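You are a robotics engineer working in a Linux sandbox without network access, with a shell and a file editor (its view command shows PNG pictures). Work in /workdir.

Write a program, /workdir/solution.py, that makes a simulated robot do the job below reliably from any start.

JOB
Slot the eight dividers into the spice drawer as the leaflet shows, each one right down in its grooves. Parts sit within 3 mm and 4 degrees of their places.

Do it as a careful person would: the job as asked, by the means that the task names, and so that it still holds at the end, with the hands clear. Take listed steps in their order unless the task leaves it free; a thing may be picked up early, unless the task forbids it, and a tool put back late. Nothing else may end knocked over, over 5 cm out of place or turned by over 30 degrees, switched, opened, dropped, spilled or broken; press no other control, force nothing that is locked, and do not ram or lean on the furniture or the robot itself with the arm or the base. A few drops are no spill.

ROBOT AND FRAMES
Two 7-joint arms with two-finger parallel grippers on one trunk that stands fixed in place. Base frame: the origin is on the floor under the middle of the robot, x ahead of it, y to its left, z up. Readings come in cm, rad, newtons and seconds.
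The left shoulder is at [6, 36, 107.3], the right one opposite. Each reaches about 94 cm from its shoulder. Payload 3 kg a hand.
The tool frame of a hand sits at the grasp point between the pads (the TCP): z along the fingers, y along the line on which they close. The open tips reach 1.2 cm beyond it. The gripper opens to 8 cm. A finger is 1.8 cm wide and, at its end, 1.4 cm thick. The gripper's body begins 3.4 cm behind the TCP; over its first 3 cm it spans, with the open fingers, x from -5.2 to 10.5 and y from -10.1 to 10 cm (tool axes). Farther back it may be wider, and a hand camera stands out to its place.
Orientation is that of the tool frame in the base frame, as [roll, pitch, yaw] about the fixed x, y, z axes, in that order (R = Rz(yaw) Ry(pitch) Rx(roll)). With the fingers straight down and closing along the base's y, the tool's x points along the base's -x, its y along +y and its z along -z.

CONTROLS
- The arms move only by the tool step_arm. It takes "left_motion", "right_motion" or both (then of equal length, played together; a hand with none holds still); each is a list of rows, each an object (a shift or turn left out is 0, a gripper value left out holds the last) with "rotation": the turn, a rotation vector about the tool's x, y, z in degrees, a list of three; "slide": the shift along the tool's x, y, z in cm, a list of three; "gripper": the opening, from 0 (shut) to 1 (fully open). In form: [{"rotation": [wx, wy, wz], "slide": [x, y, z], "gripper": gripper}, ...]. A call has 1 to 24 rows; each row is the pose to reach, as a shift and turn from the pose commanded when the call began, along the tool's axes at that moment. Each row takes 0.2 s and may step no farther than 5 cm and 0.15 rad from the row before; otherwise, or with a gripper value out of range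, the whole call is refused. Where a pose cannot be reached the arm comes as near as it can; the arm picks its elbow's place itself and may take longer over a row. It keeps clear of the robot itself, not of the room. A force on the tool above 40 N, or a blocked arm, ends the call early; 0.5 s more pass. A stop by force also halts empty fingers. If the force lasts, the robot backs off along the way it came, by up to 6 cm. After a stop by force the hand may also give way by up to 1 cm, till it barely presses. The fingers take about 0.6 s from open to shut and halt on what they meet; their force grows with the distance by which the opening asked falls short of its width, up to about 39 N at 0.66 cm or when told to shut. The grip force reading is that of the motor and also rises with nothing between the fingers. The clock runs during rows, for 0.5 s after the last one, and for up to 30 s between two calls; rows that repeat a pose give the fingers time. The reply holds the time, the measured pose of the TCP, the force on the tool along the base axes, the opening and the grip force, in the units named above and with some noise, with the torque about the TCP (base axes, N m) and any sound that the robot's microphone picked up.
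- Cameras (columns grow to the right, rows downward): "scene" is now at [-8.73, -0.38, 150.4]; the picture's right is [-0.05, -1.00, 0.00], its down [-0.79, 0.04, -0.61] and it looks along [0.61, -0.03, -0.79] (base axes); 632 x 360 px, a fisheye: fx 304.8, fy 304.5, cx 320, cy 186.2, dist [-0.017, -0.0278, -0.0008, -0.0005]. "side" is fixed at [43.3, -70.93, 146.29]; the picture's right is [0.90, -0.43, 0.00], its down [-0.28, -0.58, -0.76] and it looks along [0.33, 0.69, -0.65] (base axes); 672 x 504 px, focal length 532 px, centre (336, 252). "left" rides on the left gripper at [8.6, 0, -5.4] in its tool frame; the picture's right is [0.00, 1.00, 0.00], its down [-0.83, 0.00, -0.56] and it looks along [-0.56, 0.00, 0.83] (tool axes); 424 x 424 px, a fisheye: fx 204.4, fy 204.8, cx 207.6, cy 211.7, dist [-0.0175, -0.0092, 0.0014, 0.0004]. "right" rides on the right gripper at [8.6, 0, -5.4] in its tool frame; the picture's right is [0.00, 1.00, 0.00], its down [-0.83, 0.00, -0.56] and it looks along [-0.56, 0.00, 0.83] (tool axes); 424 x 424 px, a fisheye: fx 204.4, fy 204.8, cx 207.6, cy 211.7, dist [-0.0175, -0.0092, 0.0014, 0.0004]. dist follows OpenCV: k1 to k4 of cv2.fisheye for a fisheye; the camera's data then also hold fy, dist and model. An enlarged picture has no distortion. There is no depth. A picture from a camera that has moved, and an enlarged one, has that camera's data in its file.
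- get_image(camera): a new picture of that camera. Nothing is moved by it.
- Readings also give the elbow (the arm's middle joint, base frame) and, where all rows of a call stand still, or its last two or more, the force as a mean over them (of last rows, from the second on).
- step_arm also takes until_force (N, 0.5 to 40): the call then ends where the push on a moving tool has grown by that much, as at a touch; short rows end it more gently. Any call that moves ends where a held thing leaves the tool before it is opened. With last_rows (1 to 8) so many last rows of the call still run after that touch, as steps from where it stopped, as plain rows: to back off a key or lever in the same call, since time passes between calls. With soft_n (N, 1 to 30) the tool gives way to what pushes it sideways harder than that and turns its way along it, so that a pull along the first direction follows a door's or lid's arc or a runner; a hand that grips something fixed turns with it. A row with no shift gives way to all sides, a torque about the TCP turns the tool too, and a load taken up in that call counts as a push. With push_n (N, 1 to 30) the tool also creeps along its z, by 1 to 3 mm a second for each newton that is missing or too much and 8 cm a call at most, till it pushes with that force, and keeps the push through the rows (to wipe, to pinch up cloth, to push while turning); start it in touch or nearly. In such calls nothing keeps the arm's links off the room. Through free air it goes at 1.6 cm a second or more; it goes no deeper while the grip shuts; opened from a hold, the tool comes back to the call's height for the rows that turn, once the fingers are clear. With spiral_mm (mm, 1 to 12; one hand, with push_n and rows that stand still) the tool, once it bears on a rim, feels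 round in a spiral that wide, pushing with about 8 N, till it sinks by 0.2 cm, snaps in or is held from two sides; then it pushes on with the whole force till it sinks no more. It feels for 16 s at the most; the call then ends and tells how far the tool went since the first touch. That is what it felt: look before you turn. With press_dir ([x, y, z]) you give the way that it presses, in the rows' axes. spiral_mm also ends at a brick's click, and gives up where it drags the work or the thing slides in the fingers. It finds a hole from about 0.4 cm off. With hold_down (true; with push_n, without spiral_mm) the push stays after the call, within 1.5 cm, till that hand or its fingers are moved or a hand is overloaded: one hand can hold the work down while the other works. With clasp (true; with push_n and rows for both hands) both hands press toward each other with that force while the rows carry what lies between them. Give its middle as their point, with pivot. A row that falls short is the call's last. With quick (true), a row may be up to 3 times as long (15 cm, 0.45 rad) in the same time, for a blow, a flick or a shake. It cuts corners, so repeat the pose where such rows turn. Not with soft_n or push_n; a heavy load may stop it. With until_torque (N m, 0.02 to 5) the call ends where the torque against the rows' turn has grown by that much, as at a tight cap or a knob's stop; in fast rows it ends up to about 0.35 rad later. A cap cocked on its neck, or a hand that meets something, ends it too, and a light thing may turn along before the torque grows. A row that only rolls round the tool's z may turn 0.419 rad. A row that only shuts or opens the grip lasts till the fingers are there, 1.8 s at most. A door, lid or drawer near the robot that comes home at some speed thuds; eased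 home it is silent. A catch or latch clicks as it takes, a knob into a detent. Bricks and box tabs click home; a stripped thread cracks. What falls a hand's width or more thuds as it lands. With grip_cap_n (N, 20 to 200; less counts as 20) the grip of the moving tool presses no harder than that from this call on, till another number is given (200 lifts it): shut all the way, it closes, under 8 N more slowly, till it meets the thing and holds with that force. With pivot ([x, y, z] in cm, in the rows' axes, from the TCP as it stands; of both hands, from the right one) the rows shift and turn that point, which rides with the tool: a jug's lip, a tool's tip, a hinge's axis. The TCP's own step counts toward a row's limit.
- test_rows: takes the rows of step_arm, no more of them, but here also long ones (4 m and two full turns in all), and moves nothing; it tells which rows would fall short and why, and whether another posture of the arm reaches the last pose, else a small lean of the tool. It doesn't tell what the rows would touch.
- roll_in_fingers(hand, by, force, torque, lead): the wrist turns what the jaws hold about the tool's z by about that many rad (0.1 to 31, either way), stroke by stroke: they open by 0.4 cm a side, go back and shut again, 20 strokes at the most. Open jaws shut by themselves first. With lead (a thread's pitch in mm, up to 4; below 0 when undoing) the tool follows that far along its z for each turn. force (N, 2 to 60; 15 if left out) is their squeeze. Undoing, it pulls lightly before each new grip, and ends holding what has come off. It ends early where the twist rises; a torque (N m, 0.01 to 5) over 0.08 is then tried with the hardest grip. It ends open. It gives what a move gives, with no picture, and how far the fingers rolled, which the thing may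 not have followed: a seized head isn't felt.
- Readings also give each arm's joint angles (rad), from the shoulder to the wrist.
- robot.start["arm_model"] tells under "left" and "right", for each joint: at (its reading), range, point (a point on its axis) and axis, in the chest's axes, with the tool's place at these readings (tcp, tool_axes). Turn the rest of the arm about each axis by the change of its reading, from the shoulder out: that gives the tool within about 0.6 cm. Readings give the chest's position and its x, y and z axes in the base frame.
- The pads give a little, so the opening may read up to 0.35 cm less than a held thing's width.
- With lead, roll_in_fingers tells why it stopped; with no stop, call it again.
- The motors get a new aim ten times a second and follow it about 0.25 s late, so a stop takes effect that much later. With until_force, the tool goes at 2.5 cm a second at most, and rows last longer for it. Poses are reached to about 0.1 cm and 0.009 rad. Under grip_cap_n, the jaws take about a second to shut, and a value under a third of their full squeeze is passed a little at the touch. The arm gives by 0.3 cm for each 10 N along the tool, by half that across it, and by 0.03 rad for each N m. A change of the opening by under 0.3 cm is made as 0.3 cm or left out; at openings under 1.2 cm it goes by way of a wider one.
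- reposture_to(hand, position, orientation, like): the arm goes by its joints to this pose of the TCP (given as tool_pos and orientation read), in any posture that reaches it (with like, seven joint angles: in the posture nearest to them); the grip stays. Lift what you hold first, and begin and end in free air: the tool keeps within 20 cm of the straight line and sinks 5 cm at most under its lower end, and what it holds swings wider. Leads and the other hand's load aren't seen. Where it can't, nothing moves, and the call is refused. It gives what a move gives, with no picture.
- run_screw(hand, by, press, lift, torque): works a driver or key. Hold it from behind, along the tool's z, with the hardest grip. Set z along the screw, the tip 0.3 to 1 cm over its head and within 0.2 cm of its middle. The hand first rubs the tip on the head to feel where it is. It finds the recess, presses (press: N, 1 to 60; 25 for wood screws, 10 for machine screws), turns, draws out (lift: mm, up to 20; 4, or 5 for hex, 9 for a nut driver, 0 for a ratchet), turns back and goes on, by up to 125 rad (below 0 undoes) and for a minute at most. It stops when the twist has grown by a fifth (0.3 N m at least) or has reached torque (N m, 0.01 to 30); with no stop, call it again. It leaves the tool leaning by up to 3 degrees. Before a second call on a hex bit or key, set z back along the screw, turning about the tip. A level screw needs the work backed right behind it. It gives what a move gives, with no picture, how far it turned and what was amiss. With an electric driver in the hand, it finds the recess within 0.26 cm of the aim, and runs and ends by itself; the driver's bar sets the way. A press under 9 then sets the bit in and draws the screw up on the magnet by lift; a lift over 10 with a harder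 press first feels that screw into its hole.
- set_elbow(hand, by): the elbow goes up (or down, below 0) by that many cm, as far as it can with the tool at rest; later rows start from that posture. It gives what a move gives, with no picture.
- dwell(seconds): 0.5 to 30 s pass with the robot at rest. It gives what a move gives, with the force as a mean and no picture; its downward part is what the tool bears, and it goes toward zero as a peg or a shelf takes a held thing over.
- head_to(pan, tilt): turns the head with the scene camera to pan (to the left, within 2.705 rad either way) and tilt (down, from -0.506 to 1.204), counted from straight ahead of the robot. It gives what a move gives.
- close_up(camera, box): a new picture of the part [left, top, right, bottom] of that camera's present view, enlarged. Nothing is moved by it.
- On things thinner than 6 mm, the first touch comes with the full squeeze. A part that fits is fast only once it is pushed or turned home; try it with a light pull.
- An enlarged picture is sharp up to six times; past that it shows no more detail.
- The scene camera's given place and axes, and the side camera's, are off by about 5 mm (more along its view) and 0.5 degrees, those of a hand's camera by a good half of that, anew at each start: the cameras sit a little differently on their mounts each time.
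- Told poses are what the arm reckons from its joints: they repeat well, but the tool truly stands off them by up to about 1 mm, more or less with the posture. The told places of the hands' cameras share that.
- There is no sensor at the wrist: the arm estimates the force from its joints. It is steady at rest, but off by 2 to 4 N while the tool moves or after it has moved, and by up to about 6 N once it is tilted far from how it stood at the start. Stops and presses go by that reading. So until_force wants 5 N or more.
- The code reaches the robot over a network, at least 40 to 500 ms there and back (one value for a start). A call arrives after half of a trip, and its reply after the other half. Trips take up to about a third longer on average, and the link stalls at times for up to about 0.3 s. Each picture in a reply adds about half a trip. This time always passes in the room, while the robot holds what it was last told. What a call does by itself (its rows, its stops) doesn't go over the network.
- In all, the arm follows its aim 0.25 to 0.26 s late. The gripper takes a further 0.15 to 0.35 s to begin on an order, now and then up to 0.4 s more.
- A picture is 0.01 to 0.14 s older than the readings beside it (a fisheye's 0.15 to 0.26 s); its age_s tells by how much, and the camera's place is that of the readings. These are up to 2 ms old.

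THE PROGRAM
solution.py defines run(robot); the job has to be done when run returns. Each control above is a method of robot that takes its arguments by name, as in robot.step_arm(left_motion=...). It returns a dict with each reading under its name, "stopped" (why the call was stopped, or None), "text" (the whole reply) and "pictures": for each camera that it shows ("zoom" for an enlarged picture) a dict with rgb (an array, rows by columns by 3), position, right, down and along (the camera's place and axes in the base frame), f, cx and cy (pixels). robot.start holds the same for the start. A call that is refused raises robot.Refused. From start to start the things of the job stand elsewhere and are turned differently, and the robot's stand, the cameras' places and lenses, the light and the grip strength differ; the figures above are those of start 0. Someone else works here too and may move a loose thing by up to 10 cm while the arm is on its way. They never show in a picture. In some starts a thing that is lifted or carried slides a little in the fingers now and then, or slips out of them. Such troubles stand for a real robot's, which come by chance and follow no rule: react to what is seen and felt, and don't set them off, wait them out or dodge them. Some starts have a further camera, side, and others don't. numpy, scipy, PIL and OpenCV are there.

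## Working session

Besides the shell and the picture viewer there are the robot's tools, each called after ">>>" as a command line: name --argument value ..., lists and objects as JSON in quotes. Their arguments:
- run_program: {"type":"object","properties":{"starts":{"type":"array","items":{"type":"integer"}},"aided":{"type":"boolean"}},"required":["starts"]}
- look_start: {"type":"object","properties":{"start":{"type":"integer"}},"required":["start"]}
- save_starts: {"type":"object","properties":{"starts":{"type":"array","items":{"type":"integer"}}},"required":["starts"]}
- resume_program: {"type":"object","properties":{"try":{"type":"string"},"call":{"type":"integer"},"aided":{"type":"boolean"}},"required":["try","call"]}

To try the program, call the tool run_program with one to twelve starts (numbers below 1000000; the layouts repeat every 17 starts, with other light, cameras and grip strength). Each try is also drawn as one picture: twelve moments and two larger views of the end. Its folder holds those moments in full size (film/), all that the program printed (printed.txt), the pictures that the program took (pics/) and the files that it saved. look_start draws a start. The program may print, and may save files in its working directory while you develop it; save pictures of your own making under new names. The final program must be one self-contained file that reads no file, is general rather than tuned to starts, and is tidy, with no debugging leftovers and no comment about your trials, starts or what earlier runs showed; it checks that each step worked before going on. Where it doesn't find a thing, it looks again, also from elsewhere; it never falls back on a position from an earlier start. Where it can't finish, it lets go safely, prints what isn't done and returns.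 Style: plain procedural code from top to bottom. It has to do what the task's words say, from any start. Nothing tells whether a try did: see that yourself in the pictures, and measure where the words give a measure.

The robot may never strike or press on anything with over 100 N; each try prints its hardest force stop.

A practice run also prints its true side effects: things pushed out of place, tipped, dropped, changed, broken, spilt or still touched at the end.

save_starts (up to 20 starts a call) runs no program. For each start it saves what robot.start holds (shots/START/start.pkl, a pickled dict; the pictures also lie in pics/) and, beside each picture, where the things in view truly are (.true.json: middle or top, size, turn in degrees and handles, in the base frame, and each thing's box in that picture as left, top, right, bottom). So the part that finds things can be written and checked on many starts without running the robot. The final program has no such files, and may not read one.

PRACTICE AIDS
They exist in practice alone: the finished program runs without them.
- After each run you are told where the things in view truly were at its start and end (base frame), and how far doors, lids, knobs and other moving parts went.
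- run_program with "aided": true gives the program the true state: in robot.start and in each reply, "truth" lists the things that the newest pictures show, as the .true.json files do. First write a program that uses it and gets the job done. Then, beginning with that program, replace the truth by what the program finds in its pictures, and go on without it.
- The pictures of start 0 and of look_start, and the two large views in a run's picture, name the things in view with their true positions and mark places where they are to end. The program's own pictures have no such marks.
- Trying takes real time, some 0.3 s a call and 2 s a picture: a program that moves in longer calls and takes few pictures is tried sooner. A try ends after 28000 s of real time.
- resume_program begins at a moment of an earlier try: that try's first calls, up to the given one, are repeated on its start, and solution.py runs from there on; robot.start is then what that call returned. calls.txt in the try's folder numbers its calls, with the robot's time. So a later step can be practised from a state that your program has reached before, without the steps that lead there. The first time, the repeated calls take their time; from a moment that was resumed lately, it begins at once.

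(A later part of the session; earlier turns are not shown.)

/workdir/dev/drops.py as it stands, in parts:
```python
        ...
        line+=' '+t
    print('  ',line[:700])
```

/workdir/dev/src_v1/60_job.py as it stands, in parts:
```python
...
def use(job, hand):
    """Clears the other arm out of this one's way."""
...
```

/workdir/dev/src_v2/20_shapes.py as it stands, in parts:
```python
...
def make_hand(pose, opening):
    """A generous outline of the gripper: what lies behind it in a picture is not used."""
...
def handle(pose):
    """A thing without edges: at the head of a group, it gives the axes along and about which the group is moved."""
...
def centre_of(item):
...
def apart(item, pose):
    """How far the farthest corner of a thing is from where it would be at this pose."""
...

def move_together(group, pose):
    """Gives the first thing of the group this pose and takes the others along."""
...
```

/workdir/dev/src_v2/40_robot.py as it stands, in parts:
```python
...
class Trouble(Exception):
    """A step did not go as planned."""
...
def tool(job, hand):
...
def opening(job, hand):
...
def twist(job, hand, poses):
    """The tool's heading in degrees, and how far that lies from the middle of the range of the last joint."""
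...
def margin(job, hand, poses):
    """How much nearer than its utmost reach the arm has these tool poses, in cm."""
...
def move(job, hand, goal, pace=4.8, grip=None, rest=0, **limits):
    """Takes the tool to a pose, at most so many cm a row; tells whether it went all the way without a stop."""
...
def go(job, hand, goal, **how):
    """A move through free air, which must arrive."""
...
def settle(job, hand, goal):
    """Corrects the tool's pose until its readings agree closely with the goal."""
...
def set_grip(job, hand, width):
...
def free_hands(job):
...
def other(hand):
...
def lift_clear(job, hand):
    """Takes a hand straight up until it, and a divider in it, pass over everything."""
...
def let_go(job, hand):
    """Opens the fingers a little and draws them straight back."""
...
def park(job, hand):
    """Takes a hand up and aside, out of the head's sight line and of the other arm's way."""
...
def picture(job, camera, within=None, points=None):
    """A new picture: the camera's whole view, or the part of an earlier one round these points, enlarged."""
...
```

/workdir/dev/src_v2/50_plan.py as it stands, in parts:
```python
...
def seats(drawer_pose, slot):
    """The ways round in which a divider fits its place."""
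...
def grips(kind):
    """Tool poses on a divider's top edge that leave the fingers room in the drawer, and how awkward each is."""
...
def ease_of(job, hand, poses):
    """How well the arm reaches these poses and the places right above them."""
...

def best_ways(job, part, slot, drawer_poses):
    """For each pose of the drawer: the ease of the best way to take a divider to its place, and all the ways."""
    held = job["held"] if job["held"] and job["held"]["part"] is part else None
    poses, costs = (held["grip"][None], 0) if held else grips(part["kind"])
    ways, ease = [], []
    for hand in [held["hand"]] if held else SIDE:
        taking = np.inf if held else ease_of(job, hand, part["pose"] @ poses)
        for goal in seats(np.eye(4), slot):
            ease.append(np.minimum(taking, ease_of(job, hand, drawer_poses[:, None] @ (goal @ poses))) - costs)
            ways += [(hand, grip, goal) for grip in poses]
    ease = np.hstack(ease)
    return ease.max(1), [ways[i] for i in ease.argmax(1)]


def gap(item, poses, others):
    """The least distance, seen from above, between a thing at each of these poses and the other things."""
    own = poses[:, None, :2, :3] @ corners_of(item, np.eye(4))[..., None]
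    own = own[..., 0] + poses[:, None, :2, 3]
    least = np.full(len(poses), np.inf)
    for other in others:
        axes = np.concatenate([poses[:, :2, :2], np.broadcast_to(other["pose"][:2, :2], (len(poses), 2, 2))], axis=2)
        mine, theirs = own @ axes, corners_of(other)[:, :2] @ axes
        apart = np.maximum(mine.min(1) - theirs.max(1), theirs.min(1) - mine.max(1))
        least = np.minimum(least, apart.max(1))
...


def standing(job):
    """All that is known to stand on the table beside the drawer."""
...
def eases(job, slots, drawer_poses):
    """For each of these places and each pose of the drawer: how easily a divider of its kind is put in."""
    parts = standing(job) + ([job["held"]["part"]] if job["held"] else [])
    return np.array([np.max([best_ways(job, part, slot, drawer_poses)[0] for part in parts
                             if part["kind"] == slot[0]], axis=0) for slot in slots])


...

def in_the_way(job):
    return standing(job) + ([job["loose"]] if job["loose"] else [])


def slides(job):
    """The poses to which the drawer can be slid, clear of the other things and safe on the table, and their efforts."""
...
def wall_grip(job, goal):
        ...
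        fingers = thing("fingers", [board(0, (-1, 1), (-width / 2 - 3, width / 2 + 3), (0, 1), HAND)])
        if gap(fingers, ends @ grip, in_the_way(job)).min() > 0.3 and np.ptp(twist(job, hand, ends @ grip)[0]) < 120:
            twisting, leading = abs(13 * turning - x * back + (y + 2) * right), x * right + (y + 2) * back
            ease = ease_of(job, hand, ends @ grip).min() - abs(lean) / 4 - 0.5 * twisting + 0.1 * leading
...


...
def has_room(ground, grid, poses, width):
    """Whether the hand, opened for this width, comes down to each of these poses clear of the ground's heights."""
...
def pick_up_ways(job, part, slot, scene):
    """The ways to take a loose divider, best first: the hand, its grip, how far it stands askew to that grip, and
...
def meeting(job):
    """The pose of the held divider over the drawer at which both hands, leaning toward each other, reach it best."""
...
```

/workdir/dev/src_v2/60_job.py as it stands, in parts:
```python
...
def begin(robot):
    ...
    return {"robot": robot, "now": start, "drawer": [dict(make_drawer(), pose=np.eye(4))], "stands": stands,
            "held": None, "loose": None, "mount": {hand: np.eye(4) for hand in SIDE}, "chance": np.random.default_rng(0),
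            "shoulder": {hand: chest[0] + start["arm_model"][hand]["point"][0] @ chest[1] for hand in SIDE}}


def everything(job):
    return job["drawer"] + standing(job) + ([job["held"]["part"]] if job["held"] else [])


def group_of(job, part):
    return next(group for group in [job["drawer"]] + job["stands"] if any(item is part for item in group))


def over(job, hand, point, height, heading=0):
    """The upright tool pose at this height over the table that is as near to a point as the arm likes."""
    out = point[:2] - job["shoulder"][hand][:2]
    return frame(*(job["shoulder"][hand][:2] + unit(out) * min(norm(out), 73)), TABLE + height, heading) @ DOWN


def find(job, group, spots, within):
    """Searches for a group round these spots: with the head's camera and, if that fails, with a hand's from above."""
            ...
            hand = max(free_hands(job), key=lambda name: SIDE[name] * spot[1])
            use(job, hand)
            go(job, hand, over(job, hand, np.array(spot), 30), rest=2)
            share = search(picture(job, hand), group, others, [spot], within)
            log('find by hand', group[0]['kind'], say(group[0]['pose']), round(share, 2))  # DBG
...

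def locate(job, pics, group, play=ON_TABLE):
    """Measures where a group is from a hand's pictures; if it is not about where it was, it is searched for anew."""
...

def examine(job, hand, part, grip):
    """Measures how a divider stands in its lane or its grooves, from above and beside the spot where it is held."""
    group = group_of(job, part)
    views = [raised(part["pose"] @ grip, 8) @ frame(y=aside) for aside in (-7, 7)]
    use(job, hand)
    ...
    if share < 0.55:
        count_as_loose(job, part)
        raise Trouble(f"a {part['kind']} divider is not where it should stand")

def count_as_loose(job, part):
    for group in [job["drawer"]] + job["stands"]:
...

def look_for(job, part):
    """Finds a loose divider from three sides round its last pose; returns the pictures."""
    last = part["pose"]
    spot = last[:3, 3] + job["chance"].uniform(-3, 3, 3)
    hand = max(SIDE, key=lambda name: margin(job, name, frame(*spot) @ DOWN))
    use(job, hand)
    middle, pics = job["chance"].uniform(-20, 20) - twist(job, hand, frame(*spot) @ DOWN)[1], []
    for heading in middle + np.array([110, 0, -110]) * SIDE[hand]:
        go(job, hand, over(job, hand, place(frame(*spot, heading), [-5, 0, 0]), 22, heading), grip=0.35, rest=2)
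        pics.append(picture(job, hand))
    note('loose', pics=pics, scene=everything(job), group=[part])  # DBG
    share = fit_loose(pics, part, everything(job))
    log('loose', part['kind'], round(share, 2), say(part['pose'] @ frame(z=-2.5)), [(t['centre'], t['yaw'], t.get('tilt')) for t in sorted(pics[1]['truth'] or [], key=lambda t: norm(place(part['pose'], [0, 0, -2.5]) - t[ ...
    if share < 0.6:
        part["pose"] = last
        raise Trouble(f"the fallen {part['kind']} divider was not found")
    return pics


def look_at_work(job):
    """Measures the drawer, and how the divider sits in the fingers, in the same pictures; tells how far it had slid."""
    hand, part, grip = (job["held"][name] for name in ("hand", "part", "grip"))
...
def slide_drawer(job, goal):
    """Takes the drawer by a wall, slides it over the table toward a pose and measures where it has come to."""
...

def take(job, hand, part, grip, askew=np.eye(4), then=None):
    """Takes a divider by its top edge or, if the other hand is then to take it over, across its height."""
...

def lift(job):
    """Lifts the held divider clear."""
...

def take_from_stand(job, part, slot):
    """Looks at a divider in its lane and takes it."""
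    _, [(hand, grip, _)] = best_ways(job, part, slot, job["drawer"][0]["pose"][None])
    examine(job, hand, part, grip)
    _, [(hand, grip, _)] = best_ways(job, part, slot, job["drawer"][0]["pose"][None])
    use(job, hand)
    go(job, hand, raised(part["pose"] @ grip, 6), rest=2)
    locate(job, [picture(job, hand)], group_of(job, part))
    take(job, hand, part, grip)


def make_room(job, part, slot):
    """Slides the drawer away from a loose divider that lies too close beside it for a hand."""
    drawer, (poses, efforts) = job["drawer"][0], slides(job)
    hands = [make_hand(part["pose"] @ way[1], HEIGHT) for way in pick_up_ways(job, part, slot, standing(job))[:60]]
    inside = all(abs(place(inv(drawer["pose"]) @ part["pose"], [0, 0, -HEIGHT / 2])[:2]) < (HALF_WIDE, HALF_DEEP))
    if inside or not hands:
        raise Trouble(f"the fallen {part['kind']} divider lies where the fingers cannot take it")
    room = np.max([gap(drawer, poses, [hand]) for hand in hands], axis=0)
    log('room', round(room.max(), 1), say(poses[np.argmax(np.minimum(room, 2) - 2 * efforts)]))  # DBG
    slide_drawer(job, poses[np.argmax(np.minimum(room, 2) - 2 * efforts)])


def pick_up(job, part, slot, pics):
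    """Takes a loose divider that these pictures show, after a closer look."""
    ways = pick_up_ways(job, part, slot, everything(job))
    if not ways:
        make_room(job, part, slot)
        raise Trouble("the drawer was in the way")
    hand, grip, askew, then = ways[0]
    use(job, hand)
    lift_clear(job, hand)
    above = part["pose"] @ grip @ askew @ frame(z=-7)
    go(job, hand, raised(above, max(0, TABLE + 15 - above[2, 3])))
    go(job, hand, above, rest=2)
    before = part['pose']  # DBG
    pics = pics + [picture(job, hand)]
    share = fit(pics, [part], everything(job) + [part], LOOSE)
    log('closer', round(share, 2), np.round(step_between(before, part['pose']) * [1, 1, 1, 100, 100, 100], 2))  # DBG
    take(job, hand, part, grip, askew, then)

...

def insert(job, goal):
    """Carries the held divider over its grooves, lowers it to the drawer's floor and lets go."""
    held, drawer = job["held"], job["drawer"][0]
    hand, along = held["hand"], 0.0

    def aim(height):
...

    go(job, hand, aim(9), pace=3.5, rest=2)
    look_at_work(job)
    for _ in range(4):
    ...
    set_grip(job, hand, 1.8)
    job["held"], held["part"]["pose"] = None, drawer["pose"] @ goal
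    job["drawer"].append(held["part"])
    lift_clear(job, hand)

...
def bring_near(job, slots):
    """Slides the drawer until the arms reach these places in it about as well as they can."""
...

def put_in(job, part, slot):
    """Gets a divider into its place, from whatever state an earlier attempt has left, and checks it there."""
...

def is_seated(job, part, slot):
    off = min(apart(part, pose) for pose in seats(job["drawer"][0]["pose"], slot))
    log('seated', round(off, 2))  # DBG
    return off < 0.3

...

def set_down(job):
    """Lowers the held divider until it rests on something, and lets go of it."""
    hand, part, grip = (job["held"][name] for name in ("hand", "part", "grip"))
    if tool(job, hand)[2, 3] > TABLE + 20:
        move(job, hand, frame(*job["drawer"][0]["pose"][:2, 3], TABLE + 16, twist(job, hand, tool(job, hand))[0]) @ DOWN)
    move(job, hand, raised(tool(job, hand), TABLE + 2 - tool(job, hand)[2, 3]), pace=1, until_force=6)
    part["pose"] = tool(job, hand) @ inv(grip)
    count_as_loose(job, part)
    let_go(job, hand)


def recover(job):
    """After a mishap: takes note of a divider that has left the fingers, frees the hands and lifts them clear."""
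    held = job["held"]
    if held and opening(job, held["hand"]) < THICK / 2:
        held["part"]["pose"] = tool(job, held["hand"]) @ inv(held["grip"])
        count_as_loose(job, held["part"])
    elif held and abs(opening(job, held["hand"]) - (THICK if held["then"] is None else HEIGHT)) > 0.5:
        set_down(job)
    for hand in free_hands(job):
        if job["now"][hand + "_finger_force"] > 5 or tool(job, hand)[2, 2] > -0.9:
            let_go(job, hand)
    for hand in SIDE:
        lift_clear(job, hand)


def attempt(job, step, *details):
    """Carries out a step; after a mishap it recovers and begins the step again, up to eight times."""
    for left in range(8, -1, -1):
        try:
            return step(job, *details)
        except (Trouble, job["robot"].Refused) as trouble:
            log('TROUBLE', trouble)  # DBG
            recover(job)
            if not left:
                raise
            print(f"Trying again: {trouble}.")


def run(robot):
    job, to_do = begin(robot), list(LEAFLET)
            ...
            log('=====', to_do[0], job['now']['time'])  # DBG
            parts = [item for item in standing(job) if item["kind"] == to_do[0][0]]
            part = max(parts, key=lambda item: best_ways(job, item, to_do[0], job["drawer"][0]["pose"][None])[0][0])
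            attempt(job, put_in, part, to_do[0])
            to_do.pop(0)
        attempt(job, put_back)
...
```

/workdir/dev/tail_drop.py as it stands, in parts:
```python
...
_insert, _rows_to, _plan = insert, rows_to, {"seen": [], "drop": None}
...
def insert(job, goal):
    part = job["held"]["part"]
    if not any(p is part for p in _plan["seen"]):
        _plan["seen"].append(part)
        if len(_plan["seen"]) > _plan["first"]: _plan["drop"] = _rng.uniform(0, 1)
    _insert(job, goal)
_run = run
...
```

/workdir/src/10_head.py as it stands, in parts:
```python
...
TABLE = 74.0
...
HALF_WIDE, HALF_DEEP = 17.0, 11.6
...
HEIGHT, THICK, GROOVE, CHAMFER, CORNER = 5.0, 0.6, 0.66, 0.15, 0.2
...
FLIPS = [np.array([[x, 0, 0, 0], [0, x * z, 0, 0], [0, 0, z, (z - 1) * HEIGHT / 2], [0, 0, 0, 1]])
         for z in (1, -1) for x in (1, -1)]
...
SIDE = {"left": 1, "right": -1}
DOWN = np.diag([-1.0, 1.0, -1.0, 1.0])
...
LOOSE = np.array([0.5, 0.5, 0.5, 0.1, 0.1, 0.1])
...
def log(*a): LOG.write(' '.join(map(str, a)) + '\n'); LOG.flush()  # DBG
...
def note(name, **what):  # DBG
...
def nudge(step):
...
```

```bash
cd /workdir; python3 - <<'EOF'
def rep(s,a,b,n=1):
    assert s.count(a)>=1,a
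    if n==1: assert s.count(a)==1,a
    return s.replace(a,b)
def between(s,a,b,new):
    i=s.index(a); j=s.index(b,i) if b else len(s)
    return s[:i]+new+s[j:]

p='src/50_plan.py'; s=open(p).read()
s=between(s,"def best_ways(","def gap(",'''def best_ways(job, part, slot, drawer_poses):
    """For each pose of the drawer: the ease of the best way to take a divider to its place, and that way."""
    held = job["held"] if job["held"] and job["held"]["part"] is part else None
    poses, costs = (held["grip"][None], 0) if held else grips(part["kind"])
    if job["loose"] and not held:
        costs = costs + 15 * ~has_room(*ground_round(job, part, job["loose"]), part["pose"] @ poses, THICK + 1.6)
    ways, ease = [], []
    for hand in [held["hand"]] if held else SIDE:
        taking = np.inf if held else ease_of(job, hand, part["pose"] @ poses)
        for goal in seats(np.eye(4), slot):
            ease.append(np.minimum(taking, ease_of(job, hand, drawer_poses[:, None] @ (goal @ poses))) - costs)
            ways += [(hand, grip, goal) for grip in poses]
    ease = np.hstack(ease)
    return ease.max(1), [ways[i] for i in ease.argmax(1)]


def best_way(job, part, slot):
    """With the drawer where it is: the ease, the hand, its grip and the divider's pose in the drawer."""
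    [ease], [way] = best_ways(job, part, slot, job["drawer"][0]["pose"][None])
    return ease, *way


''')
s=rep(s,'''    parts = standing(job) + ([job["held"]["part"]] if job["held"] else [])
''','''    parts = [job["held"]["part"]] if job["held"] else standing(job)
''')
s=rep(s,'''def in_the_way(job):
    return standing(job) + ([job["loose"]] if job["loose"] else [])


''','')
s=rep(s,"in_the_way(job):","standing(job) + job[\"loose\"]:")
s=rep(s,'''        if gap(fingers, ends @ grip, in_the_way(job)).min() > 0.3 and np.ptp(twist(job, hand, ends @ grip)[0]) < 120:
''','''        room = gap(fingers, ends @ grip, standing(job) + job["loose"]).min()
        if room > 0.3 and np.ptp(twist(job, hand, ends @ grip)[0]) < 120:
''')
s=rep(s,'''def ground_round(job, point, scene):
    """A grid round a point, and how high the things of the scene stand on it or right beside."""
    grid = plan_grid(*(point[:2] + np.array([[-36], [36]])).T, TABLE, 0.2)
''','''def ground_round(job, part, scene):
    """A grid round a divider, and how high the things of the scene stand on its points or right beside them."""
    grid = plan_grid(*(centre_of(part)[:2] + np.array([[-36], [36]])).T, TABLE, 0.2)
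''')
s=rep(s,"ground_round(job, centre_of(part), scene), []","ground_round(job, part, but(part, scene)), []")
s=rep(s,"    merits = placing(job, taker, poses, slot) - costs + np.minimum(room, 4) - 9\n",
 "    merits = placing(job, taker, poses, slot) - costs + np.interp(room, (0, 0.6, 0.9, 4), (-200, -70, -8, -5))\n")
s=rep(s,"zip(poses[room > 0.8], merits[room > 0.8])","zip(poses, merits)")
s=rep(s,"    return max(options, key=lambda option: option[0], default=(-100, None, None))\n","    return max(options, key=lambda option: option[0])\n")
s=rep(s,"[:300]:","[:200]:")
s=rep(s,'''        ways += [(ease, hand, grip, askew)] * int(ease > -50)
''','''        if ease > -50:
            ways.append((ease + job["chance"].normal(0, 0.2 * job["mishaps"]), hand, grip, askew))
''')
open(p,'w').write(s)

p='src/20_shapes.py'; s=open(p).read()
s=rep(s,'''def move_together(''','''def but(part, things):
    return [item for item in things if item is not part]


def move_together(''')
open(p,'w').write(s)

p='src/60_job.py'; s=open(p).read()
s=rep(s,'''            "held": None, "loose": None, "mount": {hand: np.eye(4) for hand in SIDE}, "chance": np.random.default_rng(0),
''','''            "held": None, "loose": [], "mount": {hand: np.eye(4) for hand in SIDE}, "chance": np.random.default_rng(0),
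''')
s=rep(s,'''    return job["drawer"] + standing(job) + ([job["held"]["part"]] if job["held"] else [])
''','''    return job["drawer"] + standing(job) + job["loose"] + ([job["held"]["part"]] if job["held"] else [])
''')
s=rep(s,'''    return next(group for group in [job["drawer"]] + job["stands"] if any(item is part for item in group))
''','''    return next(group for group in [job["drawer"]] + job["stands"] if any(item is part for item in group))


def regroup(job, part, into):
    """Takes a divider off the list that it is on, or out of the hand, and adds it to another list."""
    for group in [job["drawer"], job["loose"]] + job["stands"]:
        group[:] = but(part, group)
    job["held"] = None
    into.append(part)
''')
s=between(s,"def count_as_loose(","def look_for(","")
s=between(s,"def look_for(","def look_at_work(",'''def look_for(job, part):
    """Finds a loose divider from three sides round its last pose; returns the pictures, or none if it is not seen."""
    last = part["pose"]
    for spread in (1, 4):
        spot = last[:3, 3] + job["chance"].normal(0, spread, 3)
        hand = max(SIDE, key=lambda name: margin(job, name, frame(*spot[:2], TABLE) @ DOWN))
        use(job, hand)
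        middle, pics = job["chance"].uniform(-20, 20) - twist(job, hand, frame(*spot) @ DOWN)[1], []
        for heading in middle + np.array([110, 0, -110]) * SIDE[hand]:
            go(job, hand, over(job, hand, place(frame(*spot, heading), [-5, 0, 0]), 22, heading), grip=0.35, rest=2)
            pics.append(picture(job, hand))
        note('loose', pics=pics, scene=but(part, everything(job)), group=[part])  # DBG
        share = fit_loose(pics, part, but(part, everything(job)), job["edge"], job["chance"])
        log('loose', part['kind'], round(share, 2), say(part['pose'] @ frame(z=-2.5)), [(t['centre'], t['yaw'], t.get('tilt')) for t in sorted(pics[1]['truth'] or [], key=lambda t: norm(place(part['pose'], [0, 0, -2.5]) - t['centre']))[:1]])  # DBG
        if share > 0.45:
            return pics
        part["pose"] = levelled(last, 0)
    return []


''')
s=s.replace("count_as_loose(job, part)","regroup(job, part, job[\"loose\"])").replace('count_as_loose(job, held["part"])','regroup(job, held["part"], job["loose"])')
s=between(s,"def take(job","def lift(job)",'''def take(job, hand, part, grip, askew=np.eye(4)):
    """Takes a divider by its top edge or across its height."""
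    width, goal = width_of(grip), part["pose"] @ grip @ askew
    go(job, hand, goal @ frame(z=-2.8), grip=(width + 1.6) / 8)
    go(job, hand, goal, pace=1, until_force=8)
    settle(job, hand, goal)
    set_grip(job, hand, 0)
    if abs(opening(job, hand) - width) > 0.3:
        let_go(job, hand)
        raise Trouble("the fingers did not close on the divider")
    off = step_between(grip, inv(part["pose"]) @ tool(job, hand)) * [1, 0, 1, width == HEIGHT, 1, 0]
    regroup(job, part, [])
    job["held"] = {"hand": hand, "part": part, "grip": grip @ nudge(off), "mishaps": 0}


''')
s=between(s,"def take_from_stand(","def insert(",'''def take_from_stand(job, part, slot):
    """Looks at a divider in its lane and takes it."""
    examine(job, part, slot)
    _, hand, grip, _ = best_way(job, part, slot)
    use(job, hand)
    go(job, hand, raised(part["pose"] @ grip, 6), rest=2)
    locate(job, [picture(job, hand)], group_of(job, part))
    take(job, hand, part, grip)


def pick_up(job, part, slot, pics):
    """Takes a loose divider that these pictures show, after a closer look; tells whether there is a way to."""
    for _ in range(2):
        ways, before = pick_up_ways(job, part, slot, everything(job)), part["pose"]
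        if not ways:
            return False
        hand, grip, askew = ways[0]
        above = part["pose"] @ grip @ askew @ frame(z=-7)
        use(job, hand)
        lift_clear(job, hand)
        go(job, hand, raised(above, max(0, TABLE + 15 - above[2, 3])))
        go(job, hand, above, rest=2)
        pics = pics + [picture(job, hand)]
        turn_right_way(pics, part, FLIPS, 1.0)
        share = fit(pics, [part], everything(job), LOOSE)
        log('closer', round(share, 2), np.round(step_between(before, part['pose']) * [1, 1, 1, 100, 100, 100], 2))  # DBG
        note('closer', pics=pics, scene=everything(job), group=[part])  # DBG
        if share > 0.4 and apart(part, before) < 1:
            take(job, hand, part, grip, askew)
            return True
    raise Trouble(f"the views of the fallen {part['kind']} divider do not agree")


def make_room(job, hands):
    """Slides the drawer away from a loose divider, so that a hand fits beside it in one of these ways."""
    poses, efforts = slides(job)
    room = np.max([gap(job["drawer"][0], poses, [hand]) for hand in hands], axis=0)
    log('room', round(room.max(), 1), say(poses[np.argmax(np.minimum(room, 2) - 2 * efforts)]))  # DBG
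    slide_drawer(job, poses[np.argmax(np.minimum(room, 2) - 2 * efforts)])


def fetch(job, slot):
    """Takes a divider for this place. A fallen one comes first, unless those in the stand have to make way for it."""
    spares = [item for item in standing(job) if item["kind"] == slot[0]]
    for part in job["loose"][::-1]:
        pics = look_for(job, part)
        if pics and is_seated(job, part, slot):
            return regroup(job, part, job["drawer"])
        if pics and pick_up(job, part, slot, pics):
            return
        if all(abs(place(inv(job["drawer"][0]["pose"]), centre_of(part))[:2]) < (HALF_WIDE, HALF_DEEP)):
            raise Trouble(f"the {part['kind']} divider that fell into the drawer could not be taken")
        ways = pick_up_ways(job, part, slot, standing(job) + job["loose"]) if pics else []
        if ways or pics and not spares:
            make_room(job, [make_hand(part["pose"] @ grip, HEIGHT) for _, grip, _ in ways[:60]] or [part])
            raise Trouble(f"there was no room round the fallen {part['kind']} divider")
    if not spares:
        raise Trouble(f"the fallen {slot[0]} divider was not found")
    part = max(spares, key=lambda item: best_way(job, item, slot)[0])
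    if best_way(job, part, slot)[0] < -50:
        bring_near(job, [slot])
    take_from_stand(job, part, slot)


def hand_over(job, slot):
    """Passes a divider that is held across its height to the other hand, which takes it by its top edge."""
    giver, part, grip = (job["held"][name] for name in ("hand", "part", "grip"))
    taker, (_, then, part["pose"]) = other(giver), meeting(job, giver, grip, slot)
    use(job, giver)
    here, there = tool(job, giver), part["pose"] @ grip
    go(job, giver, frame(*(there - here)[:3, 3]) @ here, pace=3)
    go(job, giver, there, pace=3)
    go(job, taker, part["pose"] @ then @ frame(z=-16), grip=0.5)
    go(job, taker, part["pose"] @ then @ frame(z=-6), rest=2)
    pics, pose = [picture(job, hand) for hand in SIDE], tool(job, giver)
    before = part["pose"] = pose @ inv(grip)
    guesses = [(pose @ frame(pitch=sag), [(1, 0, 0, 0.3, 0.2, 0)], 0.03) for sag in (0, -20, 20)]
    share = best_fit(pics, [handle(pose), part], everything(job), LOOSE, [(pose, [], 0)] + guesses)
    turn_right_way(pics, part, FLIPS, 2.0)
    log('meeting', round(share, 2), np.round(step_between(before, part['pose']) * [1, 1, 1, 100, 100, 100], 2))  # DBG
    note('meeting', pics=pics, scene=everything(job), group=[part])  # DBG
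    if share < 0.3:
        raise Trouble("the divider in the fingers could not be made out")
    job["held"]["grip"] = inv(part["pose"]) @ pose
    if apart(part, before) > 4:
        raise Trouble("the divider had turned in the fingers")
    take(job, taker, part, then)
    let_go(job, giver)
    go(job, giver, tool(job, giver) @ frame(z=-10))
    park(job, giver)


''')
s=rep(s,'''def examine(job, hand, part, grip):
''','''def examine(job, part, slot):
''')
s=rep(s,'''    group = group_of(job, part)
    views =''','''    group, (_, hand, grip, _) = group_of(job, part), best_way(job, part, slot)
    views =''')
s=rep(s,'''def insert(job, goal):
    """Carries the held divider over its grooves, lowers it to the drawer's floor and lets go."""
    held, drawer = job["held"], job["drawer"][0]
    hand, along = held["hand"], 0.0
''','''def insert(job, slot):
    """Carries the held divider over its grooves, lowers it to the drawer's floor and lets go."""
    held, drawer, along = job["held"], job["drawer"][0], 0.0
    _, hand, _, goal = best_way(job, held["part"], slot)
''')
s=rep(s,'''    go(job, hand, aim(9), pace=3.5, rest=2)
''','''    use(job, hand)
    go(job, hand, aim(9), pace=3.5, rest=2)
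''')
s=rep(s,'''    job["held"], held["part"]["pose"] = None, drawer["pose"] @ goal
    job["drawer"].append(held["part"])
''','''    held["part"]["pose"] = drawer["pose"] @ goal
    regroup(job, held["part"], job["drawer"])
''')
s=between(s,"def put_in(","def is_seated(",'''def put_in(job, slot):
    """Gets a divider into its place, from whatever state an earlier attempt has left, and checks it there."""
    if not job["held"] and not is_seated(job, job["drawer"][-1], slot):
        fetch(job, slot)
    if job["held"]:
        lift(job)
        if width_of(job["held"]["grip"]) == HEIGHT:
            hand_over(job, slot)
        if best_way(job, job["held"]["part"], slot)[0] < -50:
            bring_near(job, [slot])
        insert(job, slot)
    part = job["drawer"][-1]
    examine(job, part, slot)
    if not is_seated(job, part, slot):
        regroup(job, part, job["loose"])
        raise Trouble(f"a {part['kind']} divider is not right down in its grooves")


''')
s=rep(s,"    log('seated', round(off, 2))  # DBG\n","    if off < 3: log('seated', round(off, 2))  # DBG\n")
s=between(s,"def set_down(","def run(robot)",'''def set_down(job):
    """Lowers the held divider over the drawer until it rests on something, and lets go of it."""
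    hand, part, grip = (job["held"][name] for name in ("hand", "part", "grip"))
    use(job, hand)
    heading = twist(job, hand, tool(job, hand))[0]
    move(job, hand, over(job, hand, job["drawer"][0]["pose"][:3, 3], 16, heading), pace=3, until_force=10)
    move(job, hand, raised(tool(job, hand), TABLE + 2 - tool(job, hand)[2, 3]), pace=1, until_force=6)
    part["pose"] = tool(job, hand) @ inv(grip)
    regroup(job, part, job["loose"])
    let_go(job, hand)
    lift_clear(job, hand)


def recover(job):
    """After a mishap: takes note of a divider that has left the fingers, frees the hands and lifts them clear. A
    divider that is held badly is set down, to be taken afresh."""
    held = job["held"]
    if held and opening(job, held["hand"]) < THICK / 2:
        held["part"]["pose"] = tool(job, held["hand"]) @ inv(held["grip"])
        regroup(job, held["part"], job["loose"])
    for hand in free_hands(job):
        if job["now"][hand + "_finger_force"] > 5 or tool(job, hand)[2, 2] > -0.9:
            let_go(job, hand)
    for hand in SIDE:
        lift_clear(job, hand)
    if job["held"]:
        held["mishaps"] += 1
        if held["mishaps"] > 2 or abs(opening(job, held["hand"]) - width_of(held["grip"])) > 0.5:
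            set_down(job)


def attempt(job, step, *details):
    """Carries out a step; after a mishap it recovers and begins the step again, up to ten times."""
    for job["mishaps"] in range(11):
        try:
            return step(job, *details)
        except (Trouble, job["robot"].Refused) as trouble:
            log('TROUBLE', trouble)  # DBG
            recover(job)
            if job["mishaps"] == 10:
                raise
            print(f"Trying again: {trouble}.")


''')
s=between(s,'''            parts = [item for item in standing(job) if item["kind"] == to_do''','''            to_do.pop(0)''','''            attempt(job, put_in, to_do[0])
''')
open(p,'w').write(s)

p='dev/tail_drop.py'; s=open(p).read()
s=s.replace("def insert(job, goal):","def insert(job, slot):").replace('''    if not any(p is part''','''    use(job, job["held"]["hand"])
    if not any(p is part''').replace("_insert(job, goal)","_insert(job, slot)")
open(p,'w').write(s)
EOF
./build.sh dev dev/tail_drop.py; sed -n '/^def put_in/,/^def put_back/p' src/60_job.py
```

```text
1491 solution.py
def put_in(job, slot):
    """Gets a divider into its place, from whatever state an earlier attempt has left, and checks it there."""
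    if not job["held"] and not is_seated(job, job["drawer"][-1], slot):
        fetch(job, slot)
    if job["held"]:
        lift(job)
        if width_of(job["held"]["grip"]) == HEIGHT:
            hand_over(job, slot)
        if best_way(job, job["held"]["part"], slot)[0] < -50:
            bring_near(job, [slot])
        insert(job, slot)
    part = job["drawer"][-1]
    examine(job, part, slot)
    if not is_seated(job, part, slot):
        regroup(job, part, job["loose"])
        raise Trouble(f"a {part['kind']} divider is not right down in its grooves")


def is_seated(job, part, slot):
    off = min(apart(part, pose) for pose in seats(job["drawer"][0]["pose"], slot))
    if off < 3: log('seated', round(off, 2))  # DBG
    return off < 0.3


def put_back(job):
```

```bash
cd /workdir; python3 - <<'EOF'
p='src/60_job.py'; s=open(p).read()
s=s.replace('''        if ways or pics and not spares:
''','''        if ways and job["mishaps"] < 5 or pics and not spares:
''')
open(p,'w').write(s)
p='dev/drops.py'; s=open(p).read()
s=s.replace("line[:700]","line[:900]")
open(p,'w').write(s)
EOF
./build.sh dev dev/tail_drop.py
```

```text
1491 solution.py
```

>>> run_program --starts '[0,2,3,5,6,7,8,11,13,14]' --aided true

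```text
start 0: the program ran to its end; ended at 1060 s after 628 calls; force stops 0; side effects: none; picture: runs/019_start0/film.png
truly, at the start (base frame, cm): spice drawer middle [79.1, 6.0, 77.4], turned -97.0 degrees; long divider middle [83.2, 47.1, 77.4], turned 3.0 degrees; long divider middle [83.6, 38.1, 77.4], turned 3.0 degrees; cross divider middle [70.0, -23.4, 77.4], turned 26.0 degrees; cross divider middle [72.0, -27.5, 77.4], turned 26.0 degrees; cross divider middle [74.0, -31.5, 77.4], turned 26.0 degrees; cross divider middle [75.9, -35.6, 77.4], turned 26.0 degrees; short divider middle [83.4, 42.6, 77.4], turned 3.0 degrees; short divider middle [83.8, 33.6, 77.4], turned 3.0 degrees; strip stand middle [83.5, 40.4, 75.2], turned -87.0 degrees; strip stand middle [73.0, -29.5, 75.2], turned -64.0 degrees
truly, at the end (base frame, cm): spice drawer middle [78.8, 6.0, 77.4], turned -98.0 degrees; long divider middle [76.9, 6.2, 77.3], turned -98.0 degrees; long divider middle [84.4, 5.3, 77.3], turned -98.0 degrees; cross divider middle [79.2, -5.4, 77.3], turned -8.0 degrees; cross divider middle [80.7, 5.8, 77.3], turned -8.0 degrees; cross divider middle [81.4, 11.3, 77.3], turned -8.0 degrees; cross divider middle [82.2, 16.9, 77.3], turned -8.0 degrees; short divider middle [86.7, -0.7, 77.3], turned -8.0 degrees; short divider middle [73.1, 1.1, 77.3], turned 172.0 degrees; strip stand middle [73.1, -29.8, 75.2], turned -64.0 degrees

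start 2: the program ran to its end; ended at 1208 s after 516 calls; force stops 0; side effects: none; picture: runs/019_start2/film.png
truly, at the start (base frame, cm): spice drawer middle [75.1, 10.9, 77.4], turned 92.0 degrees; long divider middle [74.7, 50.0, 77.4], turned -1.0 degrees; long divider middle [74.5, 41.0, 77.4], turned -1.0 degrees; cross divider middle [83.6, -16.1, 77.4], turned 13.0 degrees; cross divider middle [84.6, -20.5, 77.4], turned 13.0 degrees; cross divider middle [85.6, -24.9, 77.4], turned 13.0 degrees; cross divider middle [86.6, -29.3, 77.4], turned 13.0 degrees; short divider middle [74.6, 45.5, 77.4], turned -1.0 degrees; short divider middle [74.5, 36.5, 77.4], turned -1.0 degrees; strip stand middle [85.1, -22.7, 75.2], turned -77.0 degrees; strip stand middle [74.6, 43.3, 75.2], turned -91.0 degrees
truly, at the end (base frame, cm): spice drawer middle [63.9, 12.7, 77.4], turned 91.0 degrees; long divider middle [65.8, 12.7, 77.3], turned -89.0 degrees; long divider middle [58.2, 12.6, 77.3], turned -89.0 degrees; cross divider middle [62.2, 7.1, 77.3], turned 1.0 degrees; cross divider middle [70.3, -9.2, 74.7], turned 5.0 degrees; cross divider middle [62.3, 1.4, 77.3], turned -178.0 degrees; cross divider middle [76.7, -12.7, 74.7], turned 15.0 degrees; short divider middle [74.6, 45.6, 77.4], turned -1.0 degrees; short divider middle [74.5, 36.6, 77.4], turned -1.0 degrees; strip stand middle [74.6, 43.3, 75.2], turned -91.0 degrees

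start 3: the program ran to its end; ended at 1296 s after 558 calls; force stops 0; side effects: none; picture: runs/019_start3/film.png
truly, at the start (base frame, cm): spice drawer middle [75.1, 6.3, 77.4], turned -90.0 degrees; long divider middle [78.2, 47.9, 77.4], turned -11.0 degrees; long divider middle [76.5, 39.1, 77.4], turned -11.0 degrees; cross divider middle [75.9, -20.1, 77.4], turned -10.0 degrees; cross divider middle [75.2, -24.6, 77.4], turned -10.0 degrees; cross divider middle [74.4, -29.0, 77.4], turned -10.0 degrees; cross divider middle [73.7, -33.4, 77.4], turned -10.0 degrees; short divider middle [77.4, 43.5, 77.4], turned -11.0 degrees; short divider middle [75.7, 34.7, 77.4], turned -11.0 degrees; strip stand middle [74.8, -26.8, 75.2], turned -100.0 degrees
truly, at the end (base frame, cm): spice drawer middle [69.4, 12.4, 77.4], turned -100.0 degrees; long divider middle [67.5, 12.7, 77.3], turned -100.0 degrees; long divider middle [75.0, 11.5, 77.3], turned -100.0 degrees; cross divider middle [72.2, 17.6, 77.3], turned 170.0 degrees; cross divider middle [75.2, -26.3, 77.4], turned -16.0 degrees; cross divider middle [73.1, 23.1, 77.3], turned 170.0 degrees; cross divider middle [73.4, -23.8, 77.4], turned -12.0 degrees; short divider middle [77.4, 43.4, 77.4], turned -11.0 degrees; short divider middle [75.7, 34.6, 77.4], turned -11.0 degrees; strip stand middle [77.0, 41.2, 75.2], turned -101.0 degrees; strip stand middle [74.5, -28.6, 75.2], turned -106.0 degrees

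start 5: the program ran to its end; ended at 982 s after 457 calls; force stops 0; side effects: none; picture: runs/019_start5/film.png
truly, at the start (base frame, cm): spice drawer middle [75.6, 6.7, 77.4], turned -93.0 degrees; long divider middle [76.4, 45.9, 77.4], turned 15.0 degrees; long divider middle [78.8, 37.3, 77.4], turned 15.0 degrees; cross divider middle [85.5, -21.0, 77.4], turned -15.0 degrees; cross divider middle [84.4, -25.4, 77.4], turned -15.0 degrees; cross divider middle [83.3, -29.7, 77.4], turned -15.0 degrees; cross divider middle [82.1, -34.1, 77.4], turned -15.0 degrees; short divider middle [77.6, 41.6, 77.4], turned 15.0 degrees; short divider middle [79.9, 32.9, 77.4], turned 15.0 degrees; strip stand middle [78.2, 39.4, 75.2], turned -75.0 degrees
truly, at the end (base frame, cm): spice drawer middle [66.5, 5.0, 77.4], turned -87.0 degrees; long divider middle [64.6, 4.9, 77.3], turned 93.0 degrees; long divider middle [72.2, 5.3, 77.3], turned -87.0 degrees; cross divider middle [68.9, -6.1, 77.3], turned 3.0 degrees; cross divider middle [68.4, 5.1, 77.3], turned 3.0 degrees; cross divider middle [68.1, 10.7, 77.3], turned 3.0 degrees; cross divider middle [67.8, 16.3, 77.3], turned 3.0 degrees; short divider middle [78.4, 32.3, 76.9], turned 17.0 degrees; short divider middle [81.6, 29.8, 77.4], turned 17.0 degrees; strip stand middle [79.6, 36.5, 75.2], turned -73.0 degrees

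start 6: the program ran to its end; ended at 1069 s after 450 calls; force stops 0; side effects: none; picture: runs/019_start6/film.png
truly, at the start (base frame, cm): spice drawer middle [84.4, 1.6, 77.4], turned -80.0 degrees; long divider middle [80.8, 40.7, 77.4], turned -2.0 degrees; long divider middle [80.5, 31.7, 77.4], turned -2.0 degrees; cross divider middle [77.7, -25.7, 77.4], turned 9.0 degrees; cross divider middle [78.4, -30.2, 77.4], turned 9.0 degrees; cross divider middle [79.0, -34.6, 77.4], turned 9.0 degrees; cross divider middle [79.7, -39.1, 77.4], turned 9.0 degrees; short divider middle [80.6, 36.2, 77.4], turned -2.0 degrees; short divider middle [80.3, 27.2, 77.4], turned -2.0 degrees; strip stand middle [80.6, 34.0, 75.2], turned -92.0 degrees; strip stand middle [78.7, -32.4, 75.2], turned -81.0 degrees
truly, at the end (base frame, cm): spice drawer middle [70.8, 4.0, 77.4], turned -89.0 degrees; long divider middle [69.0, 4.0, 77.3], turned -89.0 degrees; long divider middle [76.6, 4.1, 77.3], turned -89.0 degrees; cross divider middle [77.7, -25.8, 77.4], turned 9.0 degrees; cross divider middle [78.0, -27.6, 77.4], turned 9.0 degrees; cross divider middle [72.6, 15.2, 77.3], turned 1.0 degrees; cross divider middle [77.9, -27.0, 77.4], turned 9.0 degrees; short divider middle [80.6, 36.2, 77.4], turned -2.0 degrees; short divider middle [80.3, 27.2, 77.4], turned -2.0 degrees; strip stand middle [78.7, -32.3, 75.2], turned -81.0 degrees

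start 7: the program ran to its end; ended at 2087 s after 801 calls; force stops 0; side effects: none; picture: runs/019_start7/film.png
truly, at the start (base frame, cm): spice drawer middle [79.4, 7.1, 77.4], turned -78.0 degrees; long divider middle [80.3, 50.3, 77.4], turned -2.0 degrees; long divider middle [80.0, 41.3, 77.4], turned -2.0 degrees; cross divider middle [82.5, -22.4, 77.4], turned 5.0 degrees; cross divider middle [82.9, -26.8, 77.4], turned 5.0 degrees; cross divider middle [83.3, -31.3, 77.4], turned 5.0 degrees; cross divider middle [83.7, -35.8, 77.4], turned 5.0 degrees; short divider middle [80.2, 45.8, 77.4], turned -2.0 degrees; short divider middle [79.9, 36.8, 77.4], turned -2.0 degrees; strip stand middle [80.1, 43.5, 75.2], turned -92.0 degrees
truly, at the end (base frame, cm): spice drawer middle [64.4, 2.7, 77.4], turned -91.0 degrees; long divider middle [62.5, 2.7, 77.3], turned -91.0 degrees; long divider middle [70.1, 2.5, 77.3], turned -91.0 degrees; cross divider middle [66.0, -8.6, 77.3], turned -1.0 degrees; cross divider middle [66.3, 2.6, 77.3], turned -1.0 degrees; cross divider middle [66.5, 8.2, 77.3], turned 178.0 degrees; cross divider middle [66.6, 13.8, 77.3], turned 179.0 degrees; short divider middle [81.6, 32.3, 74.8], turned -9.0 degrees; short divider middle [73.0, -3.1, 77.3], turned -2.0 degrees; strip stand middle [80.0, 43.5, 75.2], turned -92.0 degrees

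start 8: the program ran to its end; ended at 1642 s after 682 calls; force stops 0; side effects: none; picture: runs/019_start8/film.png
truly, at the start (base frame, cm): spice drawer middle [73.9, 8.2, 77.4], turned -89.0 degrees; long divider middle [76.1, 49.9, 77.4], turned 3.0 degrees; long divider middle [76.5, 40.9, 77.4], turned 3.0 degrees; cross divider middle [75.8, -22.6, 77.4], turned 11.0 degrees; cross divider middle [76.7, -27.0, 77.4], turned 11.0 degrees; cross divider middle [77.6, -31.4, 77.4], turned 11.0 degrees; cross divider middle [78.4, -35.8, 77.4], turned 11.0 degrees; short divider middle [76.3, 45.4, 77.4], turned 3.0 degrees; short divider middle [76.7, 36.4, 77.4], turned 3.0 degrees; strip stand middle [76.4, 43.2, 75.2], turned -87.0 degrees; strip stand middle [77.1, -29.2, 75.2], turned -79.0 degrees
truly, at the end (base frame, cm): spice drawer middle [66.9, 1.4, 77.4], turned -98.0 degrees; long divider middle [65.1, 1.6, 77.3], turned -98.0 degrees; long divider middle [72.6, 0.6, 77.3], turned 82.0 degrees; cross divider middle [67.4, -10.0, 77.3], turned 172.0 degrees; cross divider middle [69.6, 6.7, 77.3], turned 172.0 degrees; cross divider middle [68.9, 1.1, 77.3], turned -8.0 degrees; cross divider middle [70.4, 12.2, 77.3], turned 172.0 degrees; short divider middle [76.2, 28.1, 74.3], turned -2.0 degrees; short divider middle [74.9, -5.3, 77.3], turned -7.0 degrees; strip stand middle [76.4, 43.1, 75.2], turned -87.0 degrees; strip stand middle [77.3, -29.9, 75.2], turned -78.0 degrees

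start 11: the program ran to its end; ended at 1063 s after 443 calls; force stops 0; side effects: none; picture: runs/019_start11/film.png
truly, at the start (base frame, cm): spice drawer middle [74.5, -1.4, 77.4], turned -96.0 degrees; long divider middle [76.1, 40.5, 77.4], turned 12.0 degrees; long divider middle [78.0, 31.7, 77.4], turned 12.0 degrees; cross divider middle [69.4, -34.3, 77.4], turned 25.0 degrees; cross divider middle [71.3, -38.4, 77.4], turned 25.0 degrees; cross divider middle [73.2, -42.5, 77.4], turned 25.0 degrees; cross divider middle [75.2, -46.5, 77.4], turned 25.0 degrees; short divider middle [77.0, 36.1, 77.4], turned 12.0 degrees; short divider middle [79.0, 27.3, 77.4], turned 12.0 degrees; strip stand middle [72.3, -40.4, 75.2], turned -65.0 degrees
truly, at the end (base frame, cm): spice drawer middle [61.6, 2.0, 77.4], turned -86.0 degrees; long divider middle [59.7, 1.9, 77.3], turned 94.0 degrees; long divider middle [67.3, 2.4, 77.3], turned 94.0 degrees; cross divider middle [64.3, -9.0, 77.3], turned -176.0 degrees; cross divider middle [63.5, 2.1, 77.3], turned -176.0 degrees; cross divider middle [63.1, 7.7, 77.3], turned 4.0 degrees; cross divider middle [62.7, 13.3, 77.3], turned 4.0 degrees; short divider middle [67.6, 2.5, 80.1], turned 3.0 degrees; short divider middle [79.0, 27.4, 77.4], turned 12.0 degrees; strip stand middle [72.3, -40.4, 75.2], turned -65.0 degrees; strip stand middle [77.5, 34.0, 75.2], turned -78.0 degrees

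start 13: the program ran to its end; ended at 1650 s after 678 calls; force stops 0; side effects: none; picture: runs/019_start13/film.png
truly, at the start (base frame, cm): spice drawer middle [75.3, 3.3, 77.4], turned -97.0 degrees; long divider middle [70.1, 43.6, 77.4], turned 16.0 degrees; long divider middle [72.6, 35.0, 77.4], turned 16.0 degrees; cross divider middle [79.7, -26.5, 77.4], turned 10.0 degrees; cross divider middle [80.5, -30.9, 77.4], turned 10.0 degrees; cross divider middle [81.2, -35.4, 77.4], turned 10.0 degrees; cross divider middle [82.0, -39.8, 77.4], turned 10.0 degrees; short divider middle [71.4, 39.3, 77.4], turned 16.0 degrees; short divider middle [73.9, 30.6, 77.4], turned 16.0 degrees; strip stand middle [72.0, 37.1, 75.2], turned -74.0 degrees
truly, at the end (base frame, cm): spice drawer middle [60.9, 6.8, 77.4], turned -88.0 degrees; long divider middle [59.0, 6.7, 77.3], turned -88.0 degrees; long divider middle [66.6, 7.0, 77.3], turned -88.0 degrees; cross divider middle [62.6, 12.4, 77.3], turned 2.0 degrees; cross divider middle [74.5, -16.4, 74.3], turned 5.0 degrees; cross divider middle [76.6, -21.2, 74.3], turned 5.0 degrees; cross divider middle [62.4, 18.0, 77.3], turned -178.0 degrees; short divider middle [71.3, 39.4, 77.4], turned 16.0 degrees; short divider middle [73.7, 31.0, 77.4], turned 16.0 degrees; strip stand middle [72.0, 37.3, 75.2], turned -74.0 degrees

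start 14: the program ran to its end; ended at 686 s after 274 calls; force stops 0; side effects: none; picture: runs/019_start14/film.png
truly, at the start (base frame, cm): spice drawer middle [76.5, 2.6, 77.4], turned -84.0 degrees; long divider middle [71.2, 45.6, 77.4], turned 5.0 degrees; long divider middle [72.0, 36.6, 77.4], turned 5.0 degrees; cross divider middle [72.1, -26.9, 77.4], turned -24.0 degrees; cross divider middle [70.3, -31.1, 77.4], turned -24.0 degrees; cross divider middle [68.5, -35.2, 77.4], turned -24.0 degrees; cross divider middle [66.7, -39.3, 77.4], turned -24.0 degrees; short divider middle [71.6, 41.1, 77.4], turned 5.0 degrees; short divider middle [72.4, 32.1, 77.4], turned 5.0 degrees; strip stand middle [69.4, -33.1, 75.2], turned -114.0 degrees; strip stand middle [71.8, 38.9, 75.2], turned -85.0 degrees
truly, at the end (base frame, cm): spice drawer middle [64.7, 2.8, 77.4], turned -85.0 degrees; long divider middle [62.7, 2.7, 77.3], turned 95.0 degrees; long divider middle [74.2, 28.0, 74.8], turned 9.0 degrees; cross divider middle [72.1, -26.9, 77.4], turned -24.0 degrees; cross divider middle [70.3, -31.1, 77.4], turned -24.0 degrees; cross divider middle [68.5, -35.2, 77.4], turned -24.0 degrees; cross divider middle [66.7, -39.3, 77.4], turned -24.0 degrees; short divider middle [71.6, 41.4, 77.4], turned 5.0 degrees; short divider middle [72.4, 32.6, 77.4], turned 5.0 degrees; strip stand middle [71.8, 39.1, 75.2], turned -85.0 degrees; strip stand middle [69.4, -33.1, 75.2], turned -114.0 degrees
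```

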